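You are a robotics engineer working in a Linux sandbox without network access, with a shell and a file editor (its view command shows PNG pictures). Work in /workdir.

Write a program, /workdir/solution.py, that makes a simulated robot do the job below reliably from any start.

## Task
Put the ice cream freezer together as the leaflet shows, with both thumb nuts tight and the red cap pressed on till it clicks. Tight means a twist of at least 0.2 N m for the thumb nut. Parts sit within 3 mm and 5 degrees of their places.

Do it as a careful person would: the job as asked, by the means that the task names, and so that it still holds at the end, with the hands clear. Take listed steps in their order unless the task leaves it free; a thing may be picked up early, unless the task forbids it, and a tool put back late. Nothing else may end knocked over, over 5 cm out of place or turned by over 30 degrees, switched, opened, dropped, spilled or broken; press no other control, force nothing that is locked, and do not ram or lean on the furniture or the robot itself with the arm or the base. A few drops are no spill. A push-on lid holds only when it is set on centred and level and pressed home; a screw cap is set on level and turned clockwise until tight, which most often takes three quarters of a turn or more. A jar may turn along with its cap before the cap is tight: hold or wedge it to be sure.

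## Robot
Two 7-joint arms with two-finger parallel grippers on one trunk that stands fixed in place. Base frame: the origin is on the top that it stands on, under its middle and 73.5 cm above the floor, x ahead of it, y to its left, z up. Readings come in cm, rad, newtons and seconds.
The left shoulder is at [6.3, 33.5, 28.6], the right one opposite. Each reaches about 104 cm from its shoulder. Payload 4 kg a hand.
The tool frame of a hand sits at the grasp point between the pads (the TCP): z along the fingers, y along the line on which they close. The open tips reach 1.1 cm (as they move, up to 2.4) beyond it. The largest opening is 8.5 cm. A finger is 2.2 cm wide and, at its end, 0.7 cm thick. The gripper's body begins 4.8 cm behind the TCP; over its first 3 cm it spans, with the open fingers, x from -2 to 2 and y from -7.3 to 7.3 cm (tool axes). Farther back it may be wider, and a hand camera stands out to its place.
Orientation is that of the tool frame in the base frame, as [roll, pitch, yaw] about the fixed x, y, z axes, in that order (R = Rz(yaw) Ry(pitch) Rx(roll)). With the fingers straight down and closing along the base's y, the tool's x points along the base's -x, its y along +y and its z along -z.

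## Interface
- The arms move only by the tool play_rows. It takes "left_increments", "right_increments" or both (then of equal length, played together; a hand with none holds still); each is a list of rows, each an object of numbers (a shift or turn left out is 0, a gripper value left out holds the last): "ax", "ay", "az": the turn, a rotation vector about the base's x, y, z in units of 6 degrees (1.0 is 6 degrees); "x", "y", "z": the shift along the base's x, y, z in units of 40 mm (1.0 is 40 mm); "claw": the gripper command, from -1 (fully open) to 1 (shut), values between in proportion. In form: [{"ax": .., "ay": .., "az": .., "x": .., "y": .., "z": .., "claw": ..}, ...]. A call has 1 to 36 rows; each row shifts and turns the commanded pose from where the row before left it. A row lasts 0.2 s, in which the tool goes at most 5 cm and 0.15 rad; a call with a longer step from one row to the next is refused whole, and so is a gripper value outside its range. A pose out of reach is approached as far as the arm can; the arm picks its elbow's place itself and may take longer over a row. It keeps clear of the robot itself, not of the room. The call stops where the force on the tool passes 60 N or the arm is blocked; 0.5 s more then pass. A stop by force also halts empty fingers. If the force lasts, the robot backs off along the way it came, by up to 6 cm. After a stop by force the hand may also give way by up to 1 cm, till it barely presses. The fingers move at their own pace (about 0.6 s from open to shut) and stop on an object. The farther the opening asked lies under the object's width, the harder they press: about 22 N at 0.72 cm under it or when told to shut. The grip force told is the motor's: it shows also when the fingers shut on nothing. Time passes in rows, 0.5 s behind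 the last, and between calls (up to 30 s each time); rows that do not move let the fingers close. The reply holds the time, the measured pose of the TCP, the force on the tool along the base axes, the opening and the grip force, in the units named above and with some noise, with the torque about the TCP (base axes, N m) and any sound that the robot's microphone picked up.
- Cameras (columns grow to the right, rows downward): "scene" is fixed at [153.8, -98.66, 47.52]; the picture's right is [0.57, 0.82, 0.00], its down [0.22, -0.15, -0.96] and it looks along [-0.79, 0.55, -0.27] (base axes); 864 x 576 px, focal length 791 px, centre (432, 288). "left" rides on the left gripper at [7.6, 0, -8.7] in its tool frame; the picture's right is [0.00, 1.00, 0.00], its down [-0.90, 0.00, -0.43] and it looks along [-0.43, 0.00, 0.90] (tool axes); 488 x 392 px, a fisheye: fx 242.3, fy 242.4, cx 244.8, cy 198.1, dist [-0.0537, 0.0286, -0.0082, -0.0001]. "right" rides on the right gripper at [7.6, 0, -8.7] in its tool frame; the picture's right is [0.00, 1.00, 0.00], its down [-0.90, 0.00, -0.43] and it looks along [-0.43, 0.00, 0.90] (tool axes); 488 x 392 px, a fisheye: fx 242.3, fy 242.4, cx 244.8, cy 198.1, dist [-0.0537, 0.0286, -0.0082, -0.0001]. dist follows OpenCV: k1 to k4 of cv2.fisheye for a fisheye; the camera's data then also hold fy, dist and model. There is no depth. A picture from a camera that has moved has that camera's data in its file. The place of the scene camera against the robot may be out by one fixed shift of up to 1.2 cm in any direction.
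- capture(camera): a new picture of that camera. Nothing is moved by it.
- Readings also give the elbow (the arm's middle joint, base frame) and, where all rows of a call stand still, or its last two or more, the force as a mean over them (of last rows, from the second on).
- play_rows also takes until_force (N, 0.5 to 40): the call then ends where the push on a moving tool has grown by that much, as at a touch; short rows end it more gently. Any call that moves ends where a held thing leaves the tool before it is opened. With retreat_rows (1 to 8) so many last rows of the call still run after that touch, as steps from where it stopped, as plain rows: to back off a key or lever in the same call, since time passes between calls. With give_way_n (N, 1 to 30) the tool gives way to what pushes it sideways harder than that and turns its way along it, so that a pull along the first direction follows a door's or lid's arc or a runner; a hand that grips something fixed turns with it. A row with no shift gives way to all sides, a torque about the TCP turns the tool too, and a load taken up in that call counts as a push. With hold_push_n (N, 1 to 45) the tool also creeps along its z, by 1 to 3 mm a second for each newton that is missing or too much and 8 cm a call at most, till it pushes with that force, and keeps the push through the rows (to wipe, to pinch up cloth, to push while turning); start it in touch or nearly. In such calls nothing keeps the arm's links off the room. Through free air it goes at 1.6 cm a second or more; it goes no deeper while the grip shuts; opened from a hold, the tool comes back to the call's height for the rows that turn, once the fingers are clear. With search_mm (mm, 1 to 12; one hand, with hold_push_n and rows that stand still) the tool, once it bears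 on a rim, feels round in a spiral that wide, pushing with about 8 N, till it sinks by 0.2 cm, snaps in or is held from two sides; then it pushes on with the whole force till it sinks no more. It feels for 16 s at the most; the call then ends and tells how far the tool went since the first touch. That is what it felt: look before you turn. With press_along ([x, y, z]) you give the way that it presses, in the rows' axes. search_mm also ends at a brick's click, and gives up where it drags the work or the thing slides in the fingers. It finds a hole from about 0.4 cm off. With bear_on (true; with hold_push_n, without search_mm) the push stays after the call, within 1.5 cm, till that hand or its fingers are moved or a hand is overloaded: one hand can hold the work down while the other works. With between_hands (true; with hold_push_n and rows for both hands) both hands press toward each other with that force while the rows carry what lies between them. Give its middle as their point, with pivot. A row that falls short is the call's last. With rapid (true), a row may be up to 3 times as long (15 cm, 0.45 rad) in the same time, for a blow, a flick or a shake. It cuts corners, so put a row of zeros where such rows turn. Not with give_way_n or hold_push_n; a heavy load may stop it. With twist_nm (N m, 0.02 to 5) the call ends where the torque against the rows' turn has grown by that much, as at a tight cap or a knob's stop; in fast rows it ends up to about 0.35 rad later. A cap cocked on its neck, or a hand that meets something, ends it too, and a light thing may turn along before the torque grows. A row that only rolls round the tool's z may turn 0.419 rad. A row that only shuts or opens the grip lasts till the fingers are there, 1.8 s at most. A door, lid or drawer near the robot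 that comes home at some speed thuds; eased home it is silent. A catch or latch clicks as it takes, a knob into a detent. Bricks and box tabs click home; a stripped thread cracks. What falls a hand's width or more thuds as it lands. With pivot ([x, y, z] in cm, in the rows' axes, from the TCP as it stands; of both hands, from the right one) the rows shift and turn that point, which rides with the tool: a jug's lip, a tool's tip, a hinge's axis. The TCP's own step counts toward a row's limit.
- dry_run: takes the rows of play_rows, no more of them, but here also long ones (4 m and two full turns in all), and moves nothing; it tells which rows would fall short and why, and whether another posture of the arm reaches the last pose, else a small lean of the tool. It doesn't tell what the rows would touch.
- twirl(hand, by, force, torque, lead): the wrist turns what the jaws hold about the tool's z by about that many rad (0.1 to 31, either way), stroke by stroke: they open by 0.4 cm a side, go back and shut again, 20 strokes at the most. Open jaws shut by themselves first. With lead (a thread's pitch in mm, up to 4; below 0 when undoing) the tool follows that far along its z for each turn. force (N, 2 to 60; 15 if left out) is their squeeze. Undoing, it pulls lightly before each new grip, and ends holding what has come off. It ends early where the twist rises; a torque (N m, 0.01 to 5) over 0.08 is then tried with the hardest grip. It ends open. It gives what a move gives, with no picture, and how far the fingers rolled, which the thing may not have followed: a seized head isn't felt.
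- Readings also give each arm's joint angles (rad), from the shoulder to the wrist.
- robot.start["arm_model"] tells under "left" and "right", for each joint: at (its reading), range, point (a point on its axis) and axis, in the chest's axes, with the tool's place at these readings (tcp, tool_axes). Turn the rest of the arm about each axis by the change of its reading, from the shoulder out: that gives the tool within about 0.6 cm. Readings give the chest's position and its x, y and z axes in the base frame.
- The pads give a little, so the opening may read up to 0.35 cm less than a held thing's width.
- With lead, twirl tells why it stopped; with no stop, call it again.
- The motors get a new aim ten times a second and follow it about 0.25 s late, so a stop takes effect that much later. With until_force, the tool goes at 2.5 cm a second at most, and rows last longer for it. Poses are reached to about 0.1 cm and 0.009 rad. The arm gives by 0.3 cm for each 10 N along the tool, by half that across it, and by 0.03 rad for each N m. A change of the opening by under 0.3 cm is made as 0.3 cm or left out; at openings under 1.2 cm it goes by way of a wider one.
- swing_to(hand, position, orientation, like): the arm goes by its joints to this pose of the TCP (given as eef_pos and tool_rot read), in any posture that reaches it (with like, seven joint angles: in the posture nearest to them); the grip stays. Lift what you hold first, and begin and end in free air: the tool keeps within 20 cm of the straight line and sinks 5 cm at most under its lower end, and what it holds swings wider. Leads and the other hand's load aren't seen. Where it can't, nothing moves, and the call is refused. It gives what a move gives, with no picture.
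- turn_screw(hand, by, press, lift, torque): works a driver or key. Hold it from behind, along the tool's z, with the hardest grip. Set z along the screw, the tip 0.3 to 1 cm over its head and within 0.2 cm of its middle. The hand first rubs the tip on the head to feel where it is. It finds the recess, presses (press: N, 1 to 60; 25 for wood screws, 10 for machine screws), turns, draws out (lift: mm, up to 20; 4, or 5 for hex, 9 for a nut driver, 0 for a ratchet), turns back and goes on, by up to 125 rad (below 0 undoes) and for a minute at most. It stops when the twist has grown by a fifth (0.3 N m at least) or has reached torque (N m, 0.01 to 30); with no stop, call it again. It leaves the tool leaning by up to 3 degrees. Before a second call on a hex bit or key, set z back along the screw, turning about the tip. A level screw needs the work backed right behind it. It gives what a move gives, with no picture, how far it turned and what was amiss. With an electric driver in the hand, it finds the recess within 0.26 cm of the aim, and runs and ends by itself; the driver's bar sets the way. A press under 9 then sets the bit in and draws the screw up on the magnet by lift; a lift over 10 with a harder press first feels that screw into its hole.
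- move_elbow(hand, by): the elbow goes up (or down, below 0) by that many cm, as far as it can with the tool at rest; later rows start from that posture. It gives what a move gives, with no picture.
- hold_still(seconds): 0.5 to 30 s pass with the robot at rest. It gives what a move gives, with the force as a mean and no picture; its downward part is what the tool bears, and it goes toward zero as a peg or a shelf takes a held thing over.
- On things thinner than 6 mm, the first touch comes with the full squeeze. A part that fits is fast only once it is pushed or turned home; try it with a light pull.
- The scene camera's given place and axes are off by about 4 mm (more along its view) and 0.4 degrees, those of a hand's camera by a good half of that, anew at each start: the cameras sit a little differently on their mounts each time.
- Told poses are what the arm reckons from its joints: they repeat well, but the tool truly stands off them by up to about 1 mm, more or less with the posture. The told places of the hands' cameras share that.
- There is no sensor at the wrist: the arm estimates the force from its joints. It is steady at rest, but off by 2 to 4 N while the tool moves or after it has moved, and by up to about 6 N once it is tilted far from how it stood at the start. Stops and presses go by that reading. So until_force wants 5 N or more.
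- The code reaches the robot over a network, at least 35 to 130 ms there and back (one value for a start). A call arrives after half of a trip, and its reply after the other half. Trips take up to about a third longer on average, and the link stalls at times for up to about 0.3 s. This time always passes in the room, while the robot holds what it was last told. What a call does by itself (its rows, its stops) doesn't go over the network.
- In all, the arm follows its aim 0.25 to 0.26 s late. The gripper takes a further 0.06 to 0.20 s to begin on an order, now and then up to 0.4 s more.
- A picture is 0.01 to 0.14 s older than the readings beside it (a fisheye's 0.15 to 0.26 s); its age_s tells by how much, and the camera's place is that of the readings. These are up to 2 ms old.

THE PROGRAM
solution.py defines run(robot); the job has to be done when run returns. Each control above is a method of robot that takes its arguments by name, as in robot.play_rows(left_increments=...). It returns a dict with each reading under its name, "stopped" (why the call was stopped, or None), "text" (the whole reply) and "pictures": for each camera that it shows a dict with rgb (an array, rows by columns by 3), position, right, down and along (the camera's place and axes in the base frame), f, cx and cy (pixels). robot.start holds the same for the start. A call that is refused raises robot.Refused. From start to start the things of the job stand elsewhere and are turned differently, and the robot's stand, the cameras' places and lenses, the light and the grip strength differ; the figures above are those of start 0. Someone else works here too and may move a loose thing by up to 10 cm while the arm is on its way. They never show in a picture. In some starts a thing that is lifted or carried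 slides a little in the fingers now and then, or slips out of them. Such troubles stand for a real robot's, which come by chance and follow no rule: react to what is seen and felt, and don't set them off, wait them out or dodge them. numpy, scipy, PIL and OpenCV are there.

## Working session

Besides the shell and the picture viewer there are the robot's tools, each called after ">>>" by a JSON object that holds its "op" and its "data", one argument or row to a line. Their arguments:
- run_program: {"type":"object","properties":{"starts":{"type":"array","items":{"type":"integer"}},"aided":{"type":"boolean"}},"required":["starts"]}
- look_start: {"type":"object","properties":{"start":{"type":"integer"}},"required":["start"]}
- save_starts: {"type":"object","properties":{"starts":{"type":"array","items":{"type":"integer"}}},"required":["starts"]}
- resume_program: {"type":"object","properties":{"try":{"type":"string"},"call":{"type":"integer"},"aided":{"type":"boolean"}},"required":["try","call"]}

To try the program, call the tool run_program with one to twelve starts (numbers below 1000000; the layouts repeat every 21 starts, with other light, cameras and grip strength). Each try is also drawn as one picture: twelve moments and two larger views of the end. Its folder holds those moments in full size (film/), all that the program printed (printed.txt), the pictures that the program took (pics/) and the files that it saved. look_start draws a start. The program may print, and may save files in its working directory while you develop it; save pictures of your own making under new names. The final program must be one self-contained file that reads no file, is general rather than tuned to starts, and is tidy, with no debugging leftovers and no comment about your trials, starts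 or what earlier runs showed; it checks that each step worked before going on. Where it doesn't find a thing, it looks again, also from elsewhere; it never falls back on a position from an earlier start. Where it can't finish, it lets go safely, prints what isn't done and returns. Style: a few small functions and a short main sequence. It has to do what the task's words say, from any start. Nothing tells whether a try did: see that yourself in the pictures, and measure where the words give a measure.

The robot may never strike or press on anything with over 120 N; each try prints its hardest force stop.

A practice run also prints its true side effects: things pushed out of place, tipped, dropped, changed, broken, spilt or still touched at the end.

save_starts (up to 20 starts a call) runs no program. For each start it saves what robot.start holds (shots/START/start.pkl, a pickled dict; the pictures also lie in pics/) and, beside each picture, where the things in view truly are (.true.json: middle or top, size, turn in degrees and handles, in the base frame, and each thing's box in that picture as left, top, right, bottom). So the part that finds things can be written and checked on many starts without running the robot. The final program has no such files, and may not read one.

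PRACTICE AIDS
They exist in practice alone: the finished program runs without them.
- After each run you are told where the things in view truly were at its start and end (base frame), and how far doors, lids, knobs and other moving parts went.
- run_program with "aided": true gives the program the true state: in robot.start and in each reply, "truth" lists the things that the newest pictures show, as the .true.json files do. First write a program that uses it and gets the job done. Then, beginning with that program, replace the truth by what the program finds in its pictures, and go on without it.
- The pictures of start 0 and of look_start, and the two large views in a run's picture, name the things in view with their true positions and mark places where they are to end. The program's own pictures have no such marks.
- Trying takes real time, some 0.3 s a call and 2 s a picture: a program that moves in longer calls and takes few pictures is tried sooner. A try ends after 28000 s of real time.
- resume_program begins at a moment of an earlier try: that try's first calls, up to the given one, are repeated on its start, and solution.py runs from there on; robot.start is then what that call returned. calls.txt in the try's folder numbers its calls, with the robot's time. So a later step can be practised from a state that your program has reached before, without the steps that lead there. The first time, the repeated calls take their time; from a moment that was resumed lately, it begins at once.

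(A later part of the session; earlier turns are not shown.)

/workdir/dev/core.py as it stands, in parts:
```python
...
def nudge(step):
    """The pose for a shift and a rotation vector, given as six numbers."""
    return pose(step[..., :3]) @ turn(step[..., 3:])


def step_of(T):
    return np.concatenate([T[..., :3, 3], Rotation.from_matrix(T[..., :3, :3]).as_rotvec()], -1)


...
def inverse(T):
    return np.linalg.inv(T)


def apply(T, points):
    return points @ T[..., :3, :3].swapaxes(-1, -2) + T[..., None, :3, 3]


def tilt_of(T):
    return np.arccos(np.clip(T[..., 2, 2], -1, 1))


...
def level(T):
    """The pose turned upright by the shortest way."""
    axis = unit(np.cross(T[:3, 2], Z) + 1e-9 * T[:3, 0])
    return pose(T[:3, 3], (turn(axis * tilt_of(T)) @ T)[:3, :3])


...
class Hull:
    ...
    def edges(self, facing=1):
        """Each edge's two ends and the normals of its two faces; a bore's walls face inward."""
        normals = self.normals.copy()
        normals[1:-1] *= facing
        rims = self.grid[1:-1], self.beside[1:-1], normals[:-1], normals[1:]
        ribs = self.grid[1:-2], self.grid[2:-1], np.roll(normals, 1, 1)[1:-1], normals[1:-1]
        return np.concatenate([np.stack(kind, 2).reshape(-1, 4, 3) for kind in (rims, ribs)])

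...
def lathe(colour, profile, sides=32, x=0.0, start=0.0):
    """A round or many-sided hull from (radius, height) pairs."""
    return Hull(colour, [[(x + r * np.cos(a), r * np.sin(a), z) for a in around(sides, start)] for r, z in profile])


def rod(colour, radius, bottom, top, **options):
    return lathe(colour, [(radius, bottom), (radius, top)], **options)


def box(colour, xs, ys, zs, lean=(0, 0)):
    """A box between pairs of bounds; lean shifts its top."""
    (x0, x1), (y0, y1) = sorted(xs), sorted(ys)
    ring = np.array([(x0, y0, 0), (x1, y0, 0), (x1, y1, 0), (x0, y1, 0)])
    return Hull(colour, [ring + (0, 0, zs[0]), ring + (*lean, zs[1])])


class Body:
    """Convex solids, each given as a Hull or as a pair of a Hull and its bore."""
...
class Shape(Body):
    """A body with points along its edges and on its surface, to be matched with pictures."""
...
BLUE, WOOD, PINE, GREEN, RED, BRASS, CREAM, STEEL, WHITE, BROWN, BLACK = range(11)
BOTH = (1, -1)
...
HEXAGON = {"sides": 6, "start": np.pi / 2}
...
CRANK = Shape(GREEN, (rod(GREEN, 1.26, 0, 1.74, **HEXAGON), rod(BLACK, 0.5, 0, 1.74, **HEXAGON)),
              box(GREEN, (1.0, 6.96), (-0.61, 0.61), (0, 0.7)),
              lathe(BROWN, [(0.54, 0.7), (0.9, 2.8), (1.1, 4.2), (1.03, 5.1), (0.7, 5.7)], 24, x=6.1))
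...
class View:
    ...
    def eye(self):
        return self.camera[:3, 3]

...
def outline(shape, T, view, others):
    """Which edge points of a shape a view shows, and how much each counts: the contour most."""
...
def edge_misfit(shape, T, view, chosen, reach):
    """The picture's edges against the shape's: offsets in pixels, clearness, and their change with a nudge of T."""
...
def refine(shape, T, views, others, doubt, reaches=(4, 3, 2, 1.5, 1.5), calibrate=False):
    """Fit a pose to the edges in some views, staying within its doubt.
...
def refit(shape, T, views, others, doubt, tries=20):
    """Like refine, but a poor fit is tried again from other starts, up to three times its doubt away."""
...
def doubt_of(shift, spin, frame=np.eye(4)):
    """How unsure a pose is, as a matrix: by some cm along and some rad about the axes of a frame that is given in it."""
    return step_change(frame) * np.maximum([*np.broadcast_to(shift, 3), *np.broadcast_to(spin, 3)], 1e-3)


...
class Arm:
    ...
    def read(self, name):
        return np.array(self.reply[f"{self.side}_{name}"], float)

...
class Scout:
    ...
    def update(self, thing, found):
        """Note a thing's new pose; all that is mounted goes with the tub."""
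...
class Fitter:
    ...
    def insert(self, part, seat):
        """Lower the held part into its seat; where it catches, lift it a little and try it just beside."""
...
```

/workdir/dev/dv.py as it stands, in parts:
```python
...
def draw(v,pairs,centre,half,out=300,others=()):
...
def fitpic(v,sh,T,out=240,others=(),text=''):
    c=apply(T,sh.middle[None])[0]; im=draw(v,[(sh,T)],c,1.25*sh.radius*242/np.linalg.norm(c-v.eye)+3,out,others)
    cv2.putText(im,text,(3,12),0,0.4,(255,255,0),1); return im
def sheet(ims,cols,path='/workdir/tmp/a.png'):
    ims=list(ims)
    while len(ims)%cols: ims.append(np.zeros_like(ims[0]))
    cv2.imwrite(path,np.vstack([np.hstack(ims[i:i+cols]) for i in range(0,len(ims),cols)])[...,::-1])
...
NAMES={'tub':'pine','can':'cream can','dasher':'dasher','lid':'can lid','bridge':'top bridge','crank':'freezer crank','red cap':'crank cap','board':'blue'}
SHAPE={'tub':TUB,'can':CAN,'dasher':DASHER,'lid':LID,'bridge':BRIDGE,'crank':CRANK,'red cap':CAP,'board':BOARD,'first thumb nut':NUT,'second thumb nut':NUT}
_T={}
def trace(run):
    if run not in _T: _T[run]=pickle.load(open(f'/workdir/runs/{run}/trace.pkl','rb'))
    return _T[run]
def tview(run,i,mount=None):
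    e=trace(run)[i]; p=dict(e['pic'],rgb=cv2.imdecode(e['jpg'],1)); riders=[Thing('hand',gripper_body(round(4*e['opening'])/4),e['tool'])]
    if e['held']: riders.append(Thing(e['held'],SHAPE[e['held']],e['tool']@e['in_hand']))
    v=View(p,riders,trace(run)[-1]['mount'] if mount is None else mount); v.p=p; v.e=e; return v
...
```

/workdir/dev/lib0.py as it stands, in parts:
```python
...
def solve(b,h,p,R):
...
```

View /workdir/tmp/a.png

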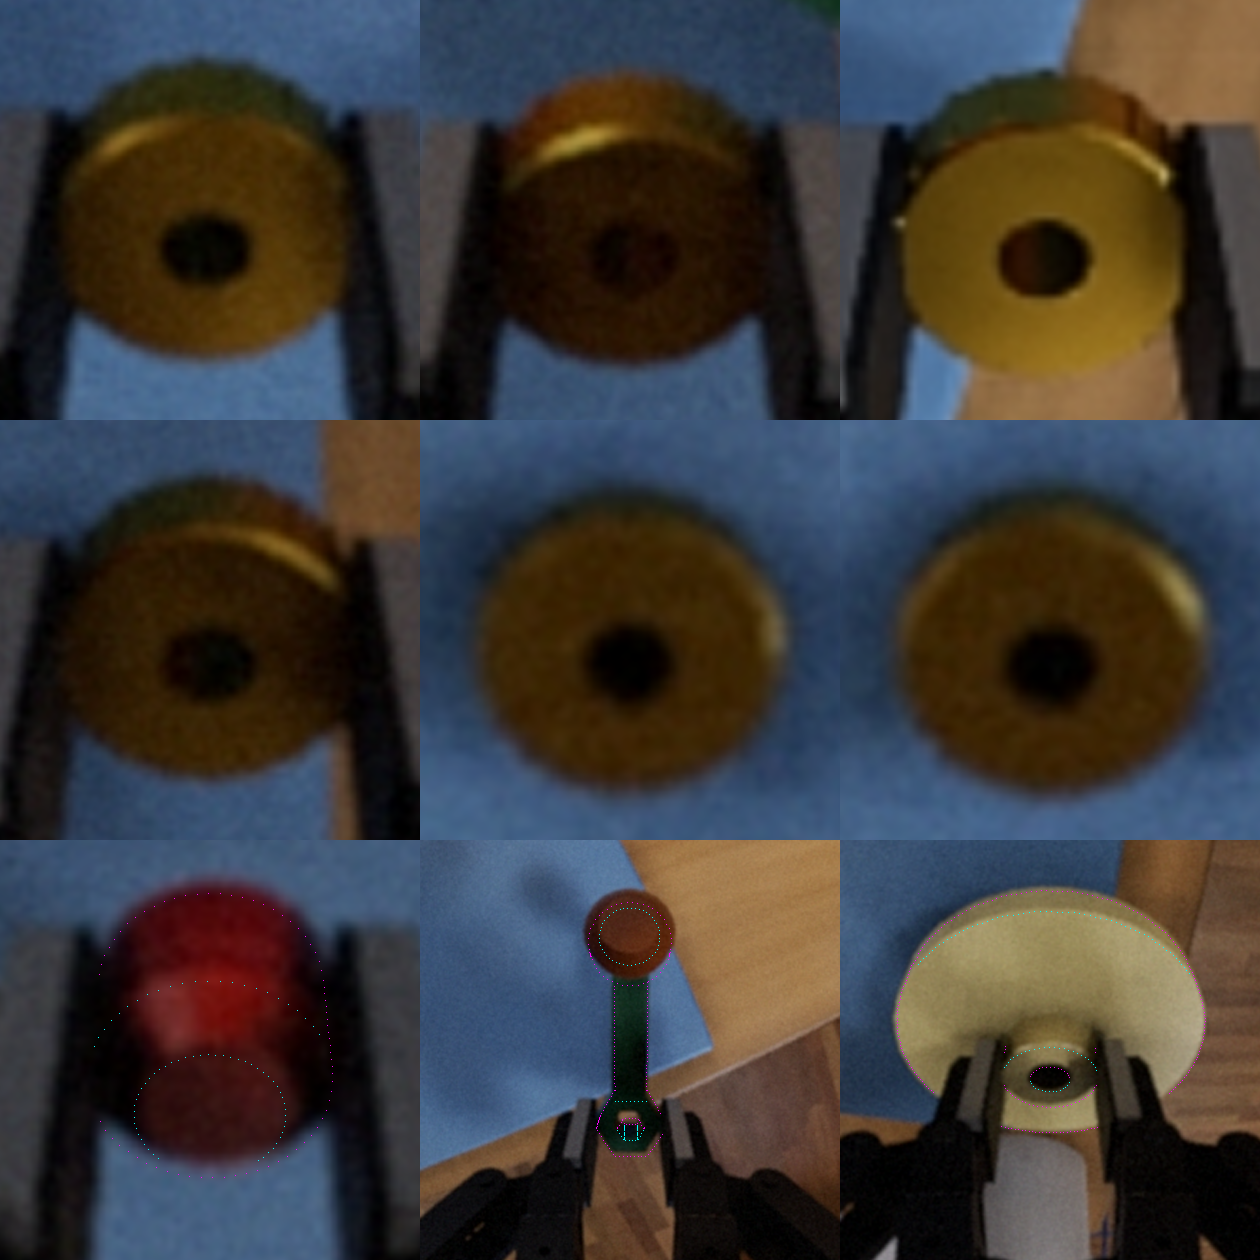

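```bash
cd /workdir && cat > dev/cal.py <<'E'
from dv import *
import re
def B_nut(d): return Shape(BRASS,(rod(BRASS,d['r0'],0,d['z0']),rod(BLACK,d['h'],0,d['z0'])),(lathe(BRASS,[(d['R'],d['z0']),(d['R'],d['z1']),(d['rt'],d['H'])]),rod(BLACK,d['h'],d['z0'],d['H'])))
def B_cap(d): return Shape(RED,(lathe(RED,[(d['R0'],0),(d['R'],d['z']),(d['r'],d['H'])]),rod(RED,0.38,0,1.0)))
def B_can(d): return Shape(STEEL,(rod(STEEL,d['R'],0,d['H']),rod(BLACK,d['r'],0.4,d['H'])))
def B_lid(d): return Shape(CREAM,(rod(CREAM,d['R'],0,d['h']),rod(CREAM,4.4,0,0.8)),(rod(CREAM,d['k'],d['h'],d['H']),rod(BLACK,d['b'],d['h'],d['H'])))
def B_bridge(d): return Shape(GREEN,(rod(GREEN,d['k'],d['h'],d['H']),rod(BLACK,d['b'],d['h'],d['H'])),*[(box(GREEN,(0,s*d['L']),(-d['w'],d['w']),(0,d['h'])),rod(BLACK,d['s'],0,d['h'],x=s*d['x'])) for s in BOTH])
def B_crank(d): return Shape(GREEN,(rod(GREEN,d['R'],0,d['h'],**HEXAGON),rod(BLACK,d['b'],0,d['h'],**HEXAGON)),box(GREEN,(1.0,d['L']),(-d['w'],d['w']),(0,d['a'])),
    lathe(BROWN,[(d['r0'],d['a']),(d['r1'],2.8),(d['r2'],4.2),(d['r3'],5.1),(d['r4'],d['H'])],24,x=d['x']))
def pad(half,top,d,across=False):
    b,t,f=d['bar'],d['t'],d['f']
    bars=[((-f,f),(0,b)),((-half,half),(top-b,top))]+[((s*half,s*(half-b)),(0,top)) for s in BOTH]
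    return [box(WHITE,*((span,(-t,t))[::-1 if across else 1]),h) for span,h in bars]
def B_dasher(d): return Shape(WHITE,*pad(d['f'],d['z'],d),*pad(d['g'],d['gz'],d,True),rod(STEEL,d['s'],0,d['z1'],sides=16),rod(STEEL,d['hex'],d['z1'],d['z2'],**HEXAGON),rod(STEEL,d['tip'],d['z2'],d['H'],sides=16))
def B_tub(d): return Shape(PINE,(lathe(WOOD,[(d['Rb'],0),(d['R'],d['H'])],16),lathe(PINE,[(6.8,1.4),(d['Ri'],d['H'])],16)),*[box(GREEN,(s*d['e0'],s*d['e1']),(-d['w'],d['w']),(d['z0'],d['z1'])) for s in BOTH],*[rod(STEEL,d['sr'],d['z1'],d['sz'],sides=16,x=s*d['x']) for s in BOTH])
DIMS={'nut':(B_nut,dict(r0=.85,z0=.45,h=.37,R=1.34,z1=1.38,rt=1.25,H=1.5),'z0 h R z1 rt'),
 'cap':(B_cap,dict(R0=.98,R=.98,z=1.37,r=.59,H=1.8),'R0 R z r'),
 'can':(B_can,dict(R=4.32,r=3.97,H=12.2),'R r H'),
 'lid':(B_lid,dict(R=4.77,h=1.09,k=1.37,H=2.3,b=.57),'R h k H b'),
 'bridge':(B_bridge,dict(k=1.52,h=.93,H=2.2,b=.59,L=11.3,w=1.6,s=.5,x=9.9),'k h H b L w s x'),
 'crank':(B_crank,dict(R=1.26,h=1.74,b=.5,L=6.96,w=.61,a=.7,r0=.54,r1=.9,r2=1.1,r3=1.03,r4=.7,H=5.7,x=6.1),'R h b w a r1 r2 r3 r4 H x'),
 'dasher':(B_dasher,dict(bar=.78,t=.38,f=3.66,z=9.13,g=2.39,gz=6.9,s=.53,z1=15.6,hex=.49,z2=17.25,tip=.34,H=18.2),'bar t f z g gz s z1 hex z2 tip H'),
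 'tub':(B_tub,dict(Rb=7.6,R=8.58,H=13.05,Ri=7.66,e0=8.46,e1=11.34,w=1.42,z0=10.9,z1=15.1,sr=.38,sz=17.6,x=9.9),'Rb R H Ri e0 e1 w z0 z1 sr sz x')}
KEY={'first thumb nut':'nut','second thumb nut':'nut','red cap':'cap'}
def all_edges(sh): return np.concatenate([b.edges(f) for h,o in sh.solids for b,f in ((h,1),(o,-1)) if b])
def motion(build,d,keys):
    sh=build(d); E=all_edges(sh); A,V=E[:,0],E[:,1]-E[:,0]
    s=(((sh.edge[:,None]-A)*V).sum(2)/np.maximum((V*V).sum(1),1e-9)).clip(0,1); k=np.linalg.norm(A+s[...,None]*V-sh.edge[:,None],axis=2).argmin(1); s=s[np.arange(len(k)),k][:,None]
    out=[]
    for key in keys:
        D=(all_edges(Body(*build(dict(d,**{key:d[key]+1e-3})).solids))-E)[k]/1e-3; out.append(D[:,0]*(1-s)+D[:,1]*s)
    return sh,np.array(out)
def items_of(runs,kind):
    items=[]
    for run in runs:
        tr=trace(run)
        for i,e in enumerate(tr):
            if kind=='tub':
                if i==11: items.append(dict(views=[tview(run,k) for k in range(8,12)],T=tr[12]['things']['tub'],tag=f'{run} tub',others=[]))
                continue
            if e['held'] and not tr[i-1]['held'] and KEY.get(e['held'],e['held'])==kind:
                name=e['held']; T=tr[i-1]['things'][name]
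                if tilt_of(T)>0.15 or T[2,3]>1.7: continue
                G=level(T); G[2,3]=1.2; Tpick=e['tool']@e['in_hand']; H=level(Tpick); H[2,3]+=1.2-T[2,3]
                items.append(dict(views=[tview(run,k) for k in range(i-4,i)],T=G,tag=f'{run} {i-1}',others=[]))
                v=tview(run,i); v.riders=v.riders[:1]; items.append(dict(views=[v],T=H,tag=f'{run} {i} held',others=[]))
    return items
def calibrate(kind,runs,show=True,free=None):
    build,d,keys=DIMS[kind]; d=dict(d); keys=(free or keys).split(); items=items_of(runs,kind); n=len(keys)
    for it in items: it['T0']=it['T']
    for reach in (4,3,2,2,1.5,1.5):
        sh,M=motion(build,d,keys); N=n+6*len(items); H=np.zeros((N,N)); g=np.zeros(N)
        for a,it in enumerate(items):
            T=it['T']; m=t=0
            for v in it['views']:
                ch,c=outline(sh,T,v,it['others'])
                if not len(ch): continue
                off,cl,sl=edge_misfit(sh,T,v,ch,reach); w=2*c*cl/(1+(3*off/reach)**2)**2
                J=np.zeros((len(ch),N)); J[:,n+6*a:n+6*a+6]=sl; J[:,:n]=np.einsum('knd,nd->nk',M[:,ch],sl[:,:3])
                H+=J.T*w@J; g+=J.T*w@off; m+=c*cl@np.exp(-off**2); t+=c.sum()
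            it['share']=m/(t+20)
            p=1/np.array([.5,.5,.01,.003,.003,.2])**2; k=slice(n+6*a,n+6*a+6); H[k,k]+=np.diag(p); g[k]-=p*step_of(inverse(it['T0'])@T)
        H[:n,:n]+=np.eye(n)*100; x=np.linalg.solve(H,g)
        for k,key in enumerate(keys): d[key]+=x[k]
        for a,it in enumerate(items): it['T']=it['T']@nudge(x[n+6*a:n+6*a+6])
    sh=build(d); print(kind,{k:round(float(v),2) for k,v in d.items()})
    for it in items:
        F,s=refine(sh,it['T'],it['views'],[],doubt_of(.3,.02)); print('   ',it['tag'],f"share {it['share']:.2f} free {s:.2f} dz {F[2,3]-it['T'][2,3]:+.2f} tilt {np.degrees(tilt_of(F)):.1f}")
    return [fitpic(it['views'][-1],sh,it['T'],300) for it in items]
if __name__=='__main__':
    import sys
    runs=[r.split('/')[-2] for r in sorted(glob.glob(f'/workdir/runs/{sys.argv[1]}/trace.pkl'))]; ims=[]
    for kind in sys.argv[2:]: ims+=calibrate(kind,runs)[:4]
    sheet(ims,4)
E
cd dev; OMP_NUM_THREADS=1 python cal.py '030*' nut cap can lid bridge crank dasher tub
```

```text
nut {'r0': 0.85, 'z0': 0.5, 'h': 0.39, 'R': 1.4, 'z1': 1.45, 'rt': 1.32, 'H': 1.5}
    030_start13 93 share 0.75 free 0.76 dz +0.00 tilt 0.5
    030_start13 94 held share 0.61 free 0.62 dz +0.08 tilt 0.7
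    030_start13 135 share 0.78 free 0.78 dz -0.01 tilt 0.2
    030_start13 136 held share 0.60 free 0.61 dz +0.03 tilt 0.2
    030_start13 180 share 0.76 free 0.77 dz +0.01 tilt 1.0
    030_start13 181 held share 0.70 free 0.71 dz +0.07 tilt 0.5
    030_start13 217 share 0.81 free 0.82 dz +0.00 tilt 0.3
    030_start13 218 held share 0.71 free 0.70 dz +0.01 tilt 0.4
    030_start7 134 share 0.76 free 0.77 dz -0.01 tilt 1.3
    030_start7 135 held share 0.75 free 0.75 dz -0.03 tilt 0.2
    030_start7 155 share 0.72 free 0.71 dz -0.00 tilt 0.5
    030_start7 156 held share 0.62 free 0.63 dz -0.05 tilt 0.4
cap {'R0': 0.93, 'R': 0.99, 'z': 1.37, 'r': 0.59, 'H': 1.8}
    030_start7 192 share 0.71 free 0.71 dz -0.01 tilt 0.3
    030_start7 193 held share 0.54 free 0.54 dz -0.02 tilt 0.5
can {'R': 4.29, 'r': 3.97, 'H': 12.24}
    030_start1 15 share 0.72 free 0.72 dz +0.01 tilt 0.5
    030_start1 16 held share 0.55 free 0.74 dz +0.03 tilt 0.8
    030_start13 15 share 0.73 free 0.72 dz -0.01 tilt 0.2
    030_start13 16 held share 0.53 free 0.54 dz -0.02 tilt 0.1
    030_start7 15 share 0.54 free 0.54 dz +0.02 tilt 0.3
    030_start7 16 held share 0.48 free 0.48 dz +0.01 tilt 0.5
    030_start9 18 share 0.68 free 0.68 dz +0.01 tilt 0.2
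    030_start9 19 held share 0.65 free 0.65 dz -0.02 tilt 0.2
lid {'R': 4.77, 'h': 1.14, 'k': 1.36, 'H': 2.3, 'b': 0.58}
    030_start13 61 share 0.83 free 0.83 dz +0.00 tilt 0.2
    030_start13 62 held share 0.83 free 0.84 dz +0.02 tilt 0.3
    030_start7 39 share 0.77 free 0.77 dz +0.00 tilt 0.2
    030_start7 40 held share 0.82 free 0.83 dz +0.00 tilt 0.6
bridge {'k': 1.58, 'h': 0.96, 'H': 2.13, 'b': 0.59, 'L': 11.28, 'w': 1.59, 's': 0.44, 'x': 9.92}
    030_start13 82 share 0.78 free 0.78 dz +0.00 tilt 0.2
    030_start13 83 held share 0.62 free 0.63 dz +0.03 tilt 0.5
    030_start7 117 share 0.73 free 0.73 dz +0.01 tilt 1.0
    030_start7 118 held share 0.57 free 0.62 dz -0.03 tilt 0.3
crank {'R': 1.25, 'h': 1.59, 'b': 0.5, 'L': 6.96, 'w': 0.69, 'a': 0.46, 'r0': 0.54, 'r1': 0.96, 'r2': 1.13, 'r3': 1.07, 'r4': 0.69, 'H': 5.63, 'x': 6.18}
    030_start7 181 share 0.71 free 0.72 dz +0.00 tilt 0.6
    030_start7 182 held share 0.41 free 0.52 dz -0.03 tilt 0.2
dasher {'bar': 0.92, 't': 0.37, 'f': 3.68, 'z': 9.39, 'g': 2.38, 'gz': 6.98, 's': 0.53, 'z1': 15.67, 'hex': 0.51, 'z2': 17.11, 'tip': 0.36, 'H': 18.14}
    030_start13 24 share 0.67 free 0.67 dz -0.04 tilt 0.1
    030_start13 25 held share 0.61 free 0.62 dz -0.07 tilt 0.2
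    030_start13 52 share 0.66 free 0.66 dz -0.02 tilt 0.1
    030_start13 53 held share 0.62 free 0.62 dz -0.07 tilt 0.3
    030_start7 24 share 0.58 free 0.59 dz +0.03 tilt 0.3
    030_start7 25 held share 0.55 free 0.57 dz -0.05 tilt 0.6
    030_start9 27 share 0.66 free 0.66 dz -0.00 tilt 0.2
    030_start9 28 held share 0.66 free 0.67 dz -0.06 tilt 0.7
    030_start9 32 share 0.66 free 0.66 dz +0.00 tilt 0.2
    030_start9 33 held share 0.64 free 0.64 dz -0.02 tilt 0.2
tub {'Rb': 7.61, 'R': 8.59, 'H': 13.03, 'Ri': 7.66, 'e0': 8.48, 'e1': 11.32, 'w': 1.41, 'z0': 10.95, 'z1': 15.09, 'sr': 0.42, 'sz': 17.49, 'x': 9.88}
    030_start1 tub share 0.77 free 0.77 dz -0.01 tilt 0.3
    030_start13 tub share 0.83 free 0.83 dz -0.00 tilt 0.1
    030_start7 tub share 0.73 free 0.72 dz +0.01 tilt 0.2
    030_start9 tub share 0.81 free 0.81 dz -0.00 tilt 0.1
```

```bash
cd /workdir && cat > tools/u4.py <<'E'
import sys; sys.path.insert(0,'/workdir/dev')
from dv import *
ims=[]
def crop(run,i,c,half,out=460,pairs=()):
    v=tview(run,i); c=np.array(c,float); im=draw(v,pairs,c,half*242/np.linalg.norm(c-v.eye),out); return np.uint8(255*(im/255)**0.6)
e=trace('030_start13')
for i in (47,45,44):
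    T=e[48]['things']['dasher'] if i==47 else e[47]['things']['dasher']; ims.append(crop('030_start13',i,apply(T,np.array([[0,0,9.]]))[0],10.5))
T=e[48]['things']['dasher']; ims.append(crop('030_start13',48,apply(e[48]['tool']@e[48]['in_hand'],np.array([[0,0,16.]]))[0],3))
e=trace('030_start7')
for i in (178,179,180):
    T=e[181]['things']['crank']; ims.append(crop('030_start7',i,apply(T,CRANK.middle[None])[0],5.5))
ims.append(crop('030_start7',182,apply(e[182]['tool']@e[182]['in_hand'],np.array([[0,0,1.]]))[0],2))
sheet(ims,4)
E
python tools/u4.py
```

```text
(no output)
```

View /workdir/tmp/a.png

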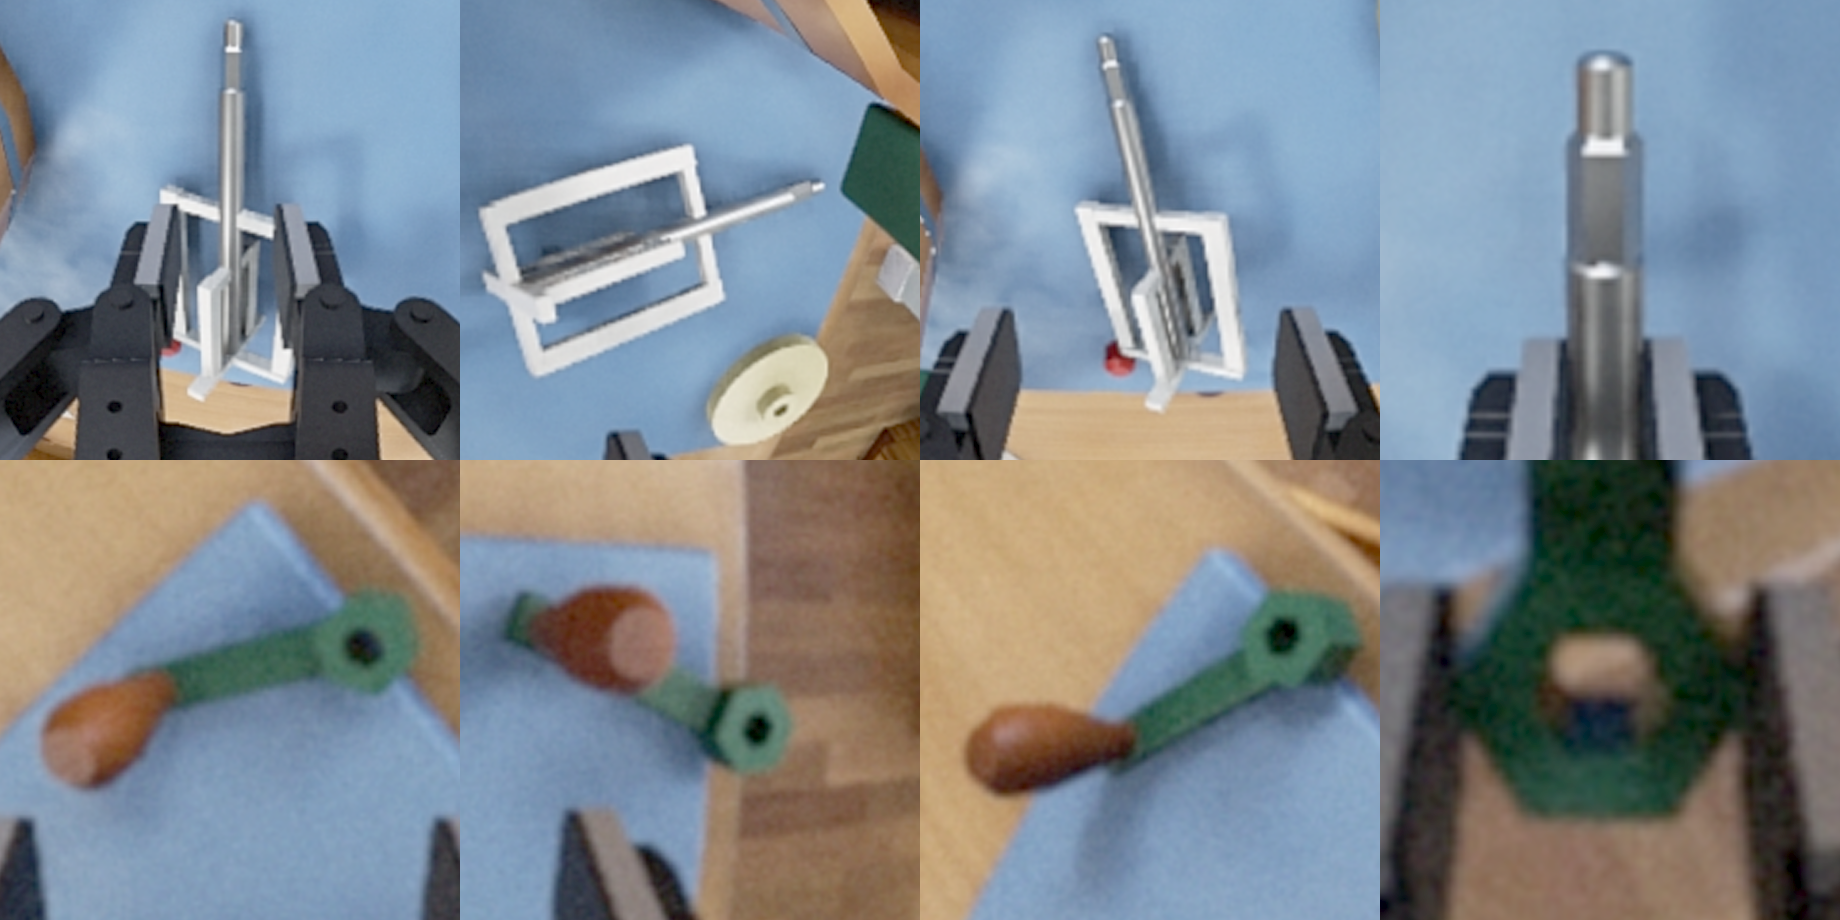

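```bash
cd /workdir && python - <<'E'
s=open('dev/cal.py').read()
s=s.replace("""                if tilt_of(T)>0.15 or T[2,3]>1.7: continue
""","""                if T[2,3]>1.7 and tilt_of(T)<0.15 or T[2,3]>6: continue
                if tilt_of(T)>0.15:
                    items.append(dict(views=[tview(run,k) for k in range(i-4,i)],T=T,tag=f'{run} {i-1} lying',others=[],free=1))
                    v=tview(run,i); v.riders=v.riders[:1]; items.append(dict(views=[v],T=e['tool']@e['in_hand'],tag=f'{run} {i} lying held',others=[],free=1)); continue
""").replace("p=1/np.array([.5,.5,.01,.003,.003,.2])**2;","p=1/np.array([.1,.1,.1,.05,.05,.05] if 'free' in it else [.5,.5,.01,.003,.003,.2])**2;")
s=s.replace("""    bars=[((-f,f),(0,b)),((-half,half),(top-b,top))]+[((s*half,s*(half-b)),(0,top)) for s in BOTH]""","""    bars=[((-f,f),(0,d['foot'])),((-half,half),(top-b,top))]+[((s*half,s*(half-d['side'])),(0,top)) for s in BOTH]""")
s=s.replace("dict(bar=.78,t=.38","dict(bar=.78,foot=.78,side=.78,t=.38").replace("'bar t f z","'bar foot side t f z")
open('dev/cal.py','w').write(s)
E
cd dev; OMP_NUM_THREADS=1 python cal.py '030*' dasher; python - <<'E'
from cal import *
d=DIMS['dasher'][1]; ims=[]
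its=[it for it in items_of(['030_start13','030_start9'],'dasher') if 'free' in it]
for it in its[:3:2]:
    T,_=refine(DASHER,it['T'],it['views'],[],doubt_of(.2,.05))
    for v in it['views'][1:3]:
        c=apply(T,np.array([[0,0,5.]]))[0]; ims.append(draw(v,[(DASHER,T)],c,7*242/np.linalg.norm(c-v.eye),620))
sheet(ims,2)
E
```

```text
dasher {'bar': 0.76, 'foot': 0.77, 'side': 0.93, 't': 0.36, 'f': 3.68, 'z': 9.18, 'g': 2.38, 'gz': 6.99, 's': 0.53, 'z1': 15.65, 'hex': 0.51, 'z2': 17.11, 'tip': 0.36, 'H': 18.14}
    030_start13 24 share 0.66 free 0.67 dz -0.05 tilt 0.1
    030_start13 25 held share 0.59 free 0.59 dz -0.07 tilt 0.2
    030_start13 47 lying share 0.61 free 0.61 dz +0.01 tilt 100.2
    030_start13 48 lying held share 0.50 free 0.54 dz +0.02 tilt 100.3
    030_start13 52 share 0.66 free 0.66 dz -0.01 tilt 0.1
    030_start13 53 held share 0.60 free 0.61 dz -0.06 tilt 0.2
    030_start7 24 share 0.57 free 0.58 dz +0.03 tilt 0.4
    030_start7 25 held share 0.53 free 0.56 dz -0.13 tilt 0.6
    030_start9 27 share 0.65 free 0.65 dz +0.01 tilt 0.2
    030_start9 28 held share 0.65 free 0.65 dz -0.08 tilt 0.9
    030_start9 32 share 0.65 free 0.65 dz +0.02 tilt 0.1
    030_start9 33 held share 0.63 free 0.63 dz -0.01 tilt 0.1
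```

View /workdir/tmp/a.png

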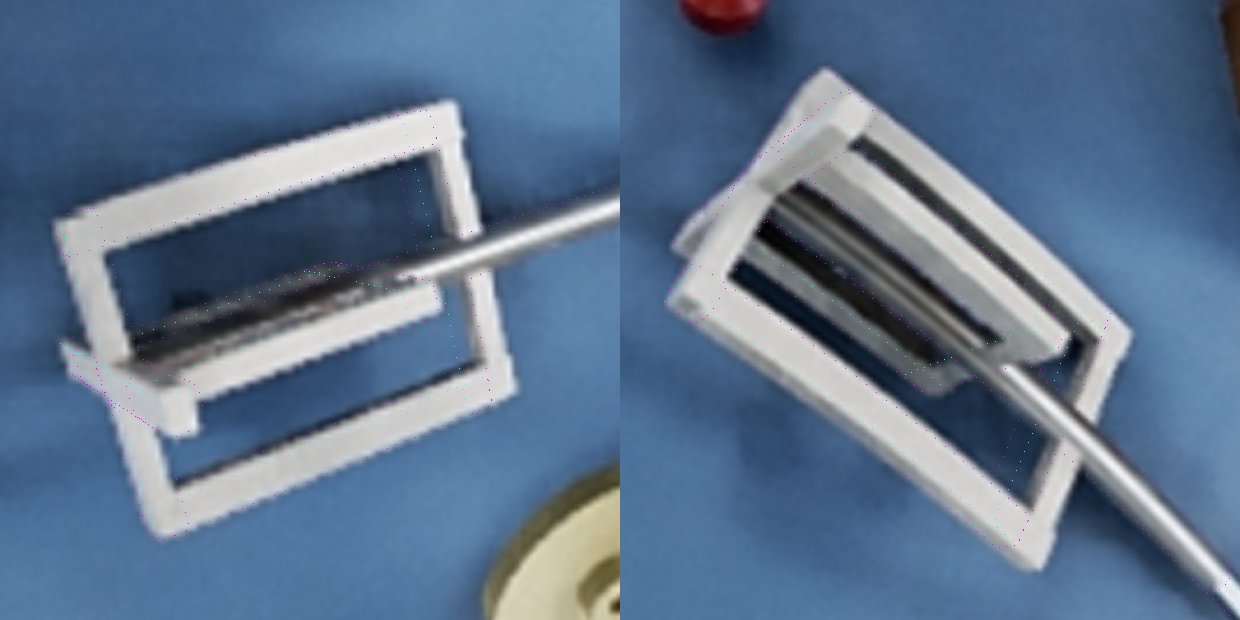

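```bash
cd /workdir/dev; OMP_NUM_THREADS=1 python - <<'E'
from cal import *
DIMS['dasher'][1].update(z=10.2,gz=8.0,side=1.0,t=.33)
runs=['030_start1','030_start13','030_start7','030_start9']
import cal
keep={}
b=DIMS['dasher'][0]
def rec(d): keep.update(d); return b(d)
DIMS['dasher']=(rec,*DIMS['dasher'][1:])
calibrate('dasher',runs); sh=b(keep); ims=[]
its=items_of(['030_start13','030_start9'],'dasher')
for it,vs in (([i for i in its if 'free' in i][0],(1,2)),(its[0],(1,)),(its[1],(0,))):
    T,_=refit(sh,it['T'],it['views'],[],doubt_of(.2,.05))
    for k in vs:
        v=it['views'][k]; c=apply(T,np.array([[0,0,6.]]))[0]; ims.append(draw(v,[(sh,T)],c,7*242/np.linalg.norm(c-v.eye),620))
sheet(ims,2)
E
```

```text
dasher {'bar': 0.66, 'foot': 0.78, 'side': 0.96, 't': 0.35, 'f': 3.7, 'z': 9.99, 'g': 2.38, 'gz': 7.78, 's': 0.53, 'z1': 15.64, 'hex': 0.51, 'z2': 17.1, 'tip': 0.36, 'H': 18.14}
    030_start13 24 share 0.68 free 0.68 dz -0.04 tilt 0.1
    030_start13 25 held share 0.55 free 0.56 dz -0.11 tilt 0.4
    030_start13 47 lying share 0.63 free 0.63 dz +0.01 tilt 100.2
    030_start13 48 lying held share 0.53 free 0.54 dz +0.01 tilt 100.4
    030_start13 52 share 0.66 free 0.66 dz -0.02 tilt 0.1
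    030_start13 53 held share 0.57 free 0.57 dz -0.03 tilt 0.2
    030_start7 24 share 0.59 free 0.60 dz +0.01 tilt 0.4
    030_start7 25 held share 0.58 free 0.59 dz -0.04 tilt 0.6
    030_start9 27 share 0.66 free 0.66 dz +0.01 tilt 0.1
    030_start9 28 held share 0.64 free 0.65 dz -0.09 tilt 0.9
    030_start9 32 share 0.65 free 0.65 dz -0.01 tilt 0.2
    030_start9 33 held share 0.61 free 0.61 dz -0.01 tilt 0.1
```

View /workdir/tmp/a.png

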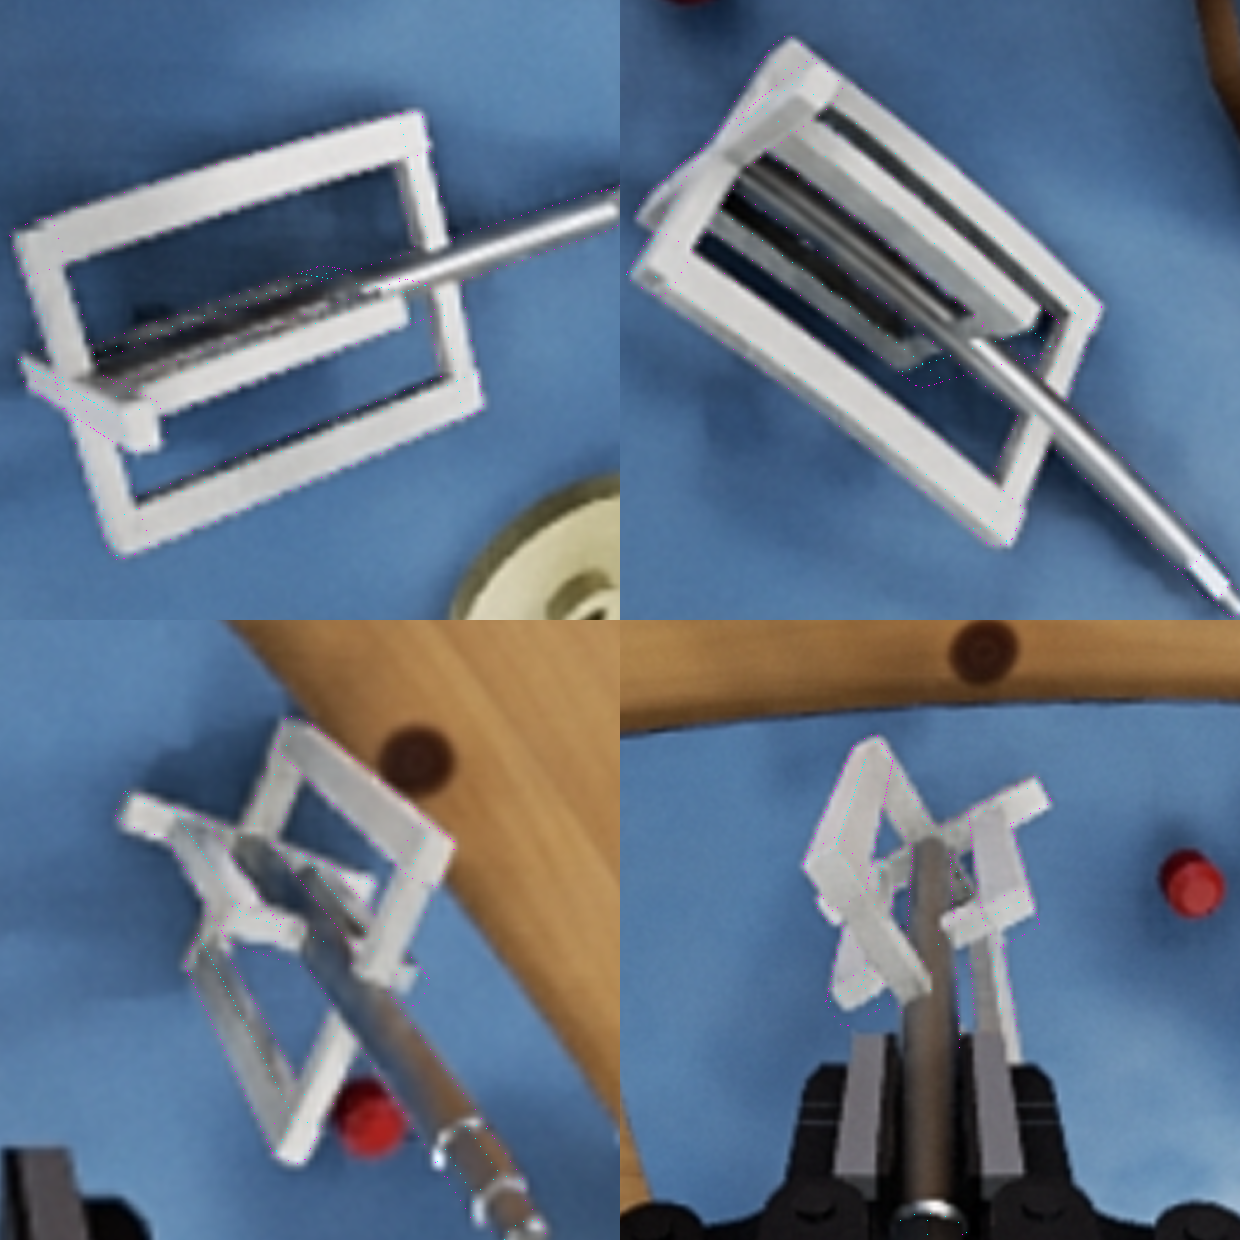

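```bash
cd /workdir/dev; sed -i "s/dict(bar=.78,foot=.78,side=.78,t=.38,f=3.66,z=9.13,g=2.39,gz=6.9,s=.53,z1=15.6,hex=.49,z2=17.25,tip=.34,H=18.2)/dict(bar=.7,foot=.78,side=.96,t=.35,f=3.7,z=10.0,g=2.39,gz=7.0,s=.53,z1=15.6,hex=.5,z2=17.15,tip=.36,H=18.2)/" cal.py; OMP_NUM_THREADS=1 python cal.py '030*' dasher
```

```text
dasher {'bar': 0.63, 'foot': 0.8, 'side': 0.96, 't': 0.34, 'f': 3.7, 'z': 9.98, 'g': 2.39, 'gz': 7.0, 's': 0.53, 'z1': 15.64, 'hex': 0.51, 'z2': 17.09, 'tip': 0.36, 'H': 18.14}
    030_start13 24 share 0.73 free 0.72 dz -0.03 tilt 0.1
    030_start13 25 held share 0.62 free 0.62 dz -0.09 tilt 0.3
    030_start13 47 lying share 0.65 free 0.64 dz +0.01 tilt 100.2
    030_start13 48 lying held share 0.51 free 0.57 dz +0.01 tilt 100.5
    030_start13 52 share 0.71 free 0.71 dz -0.01 tilt 0.1
    030_start13 53 held share 0.64 free 0.64 dz -0.04 tilt 0.3
    030_start7 24 share 0.64 free 0.64 dz +0.02 tilt 0.4
    030_start7 25 held share 0.60 free 0.61 dz -0.05 tilt 0.6
    030_start9 27 share 0.71 free 0.71 dz +0.01 tilt 0.1
    030_start9 28 held share 0.69 free 0.70 dz -0.04 tilt 0.8
    030_start9 32 share 0.71 free 0.71 dz -0.00 tilt 0.2
    030_start9 33 held share 0.68 free 0.68 dz +0.00 tilt 0.1
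```

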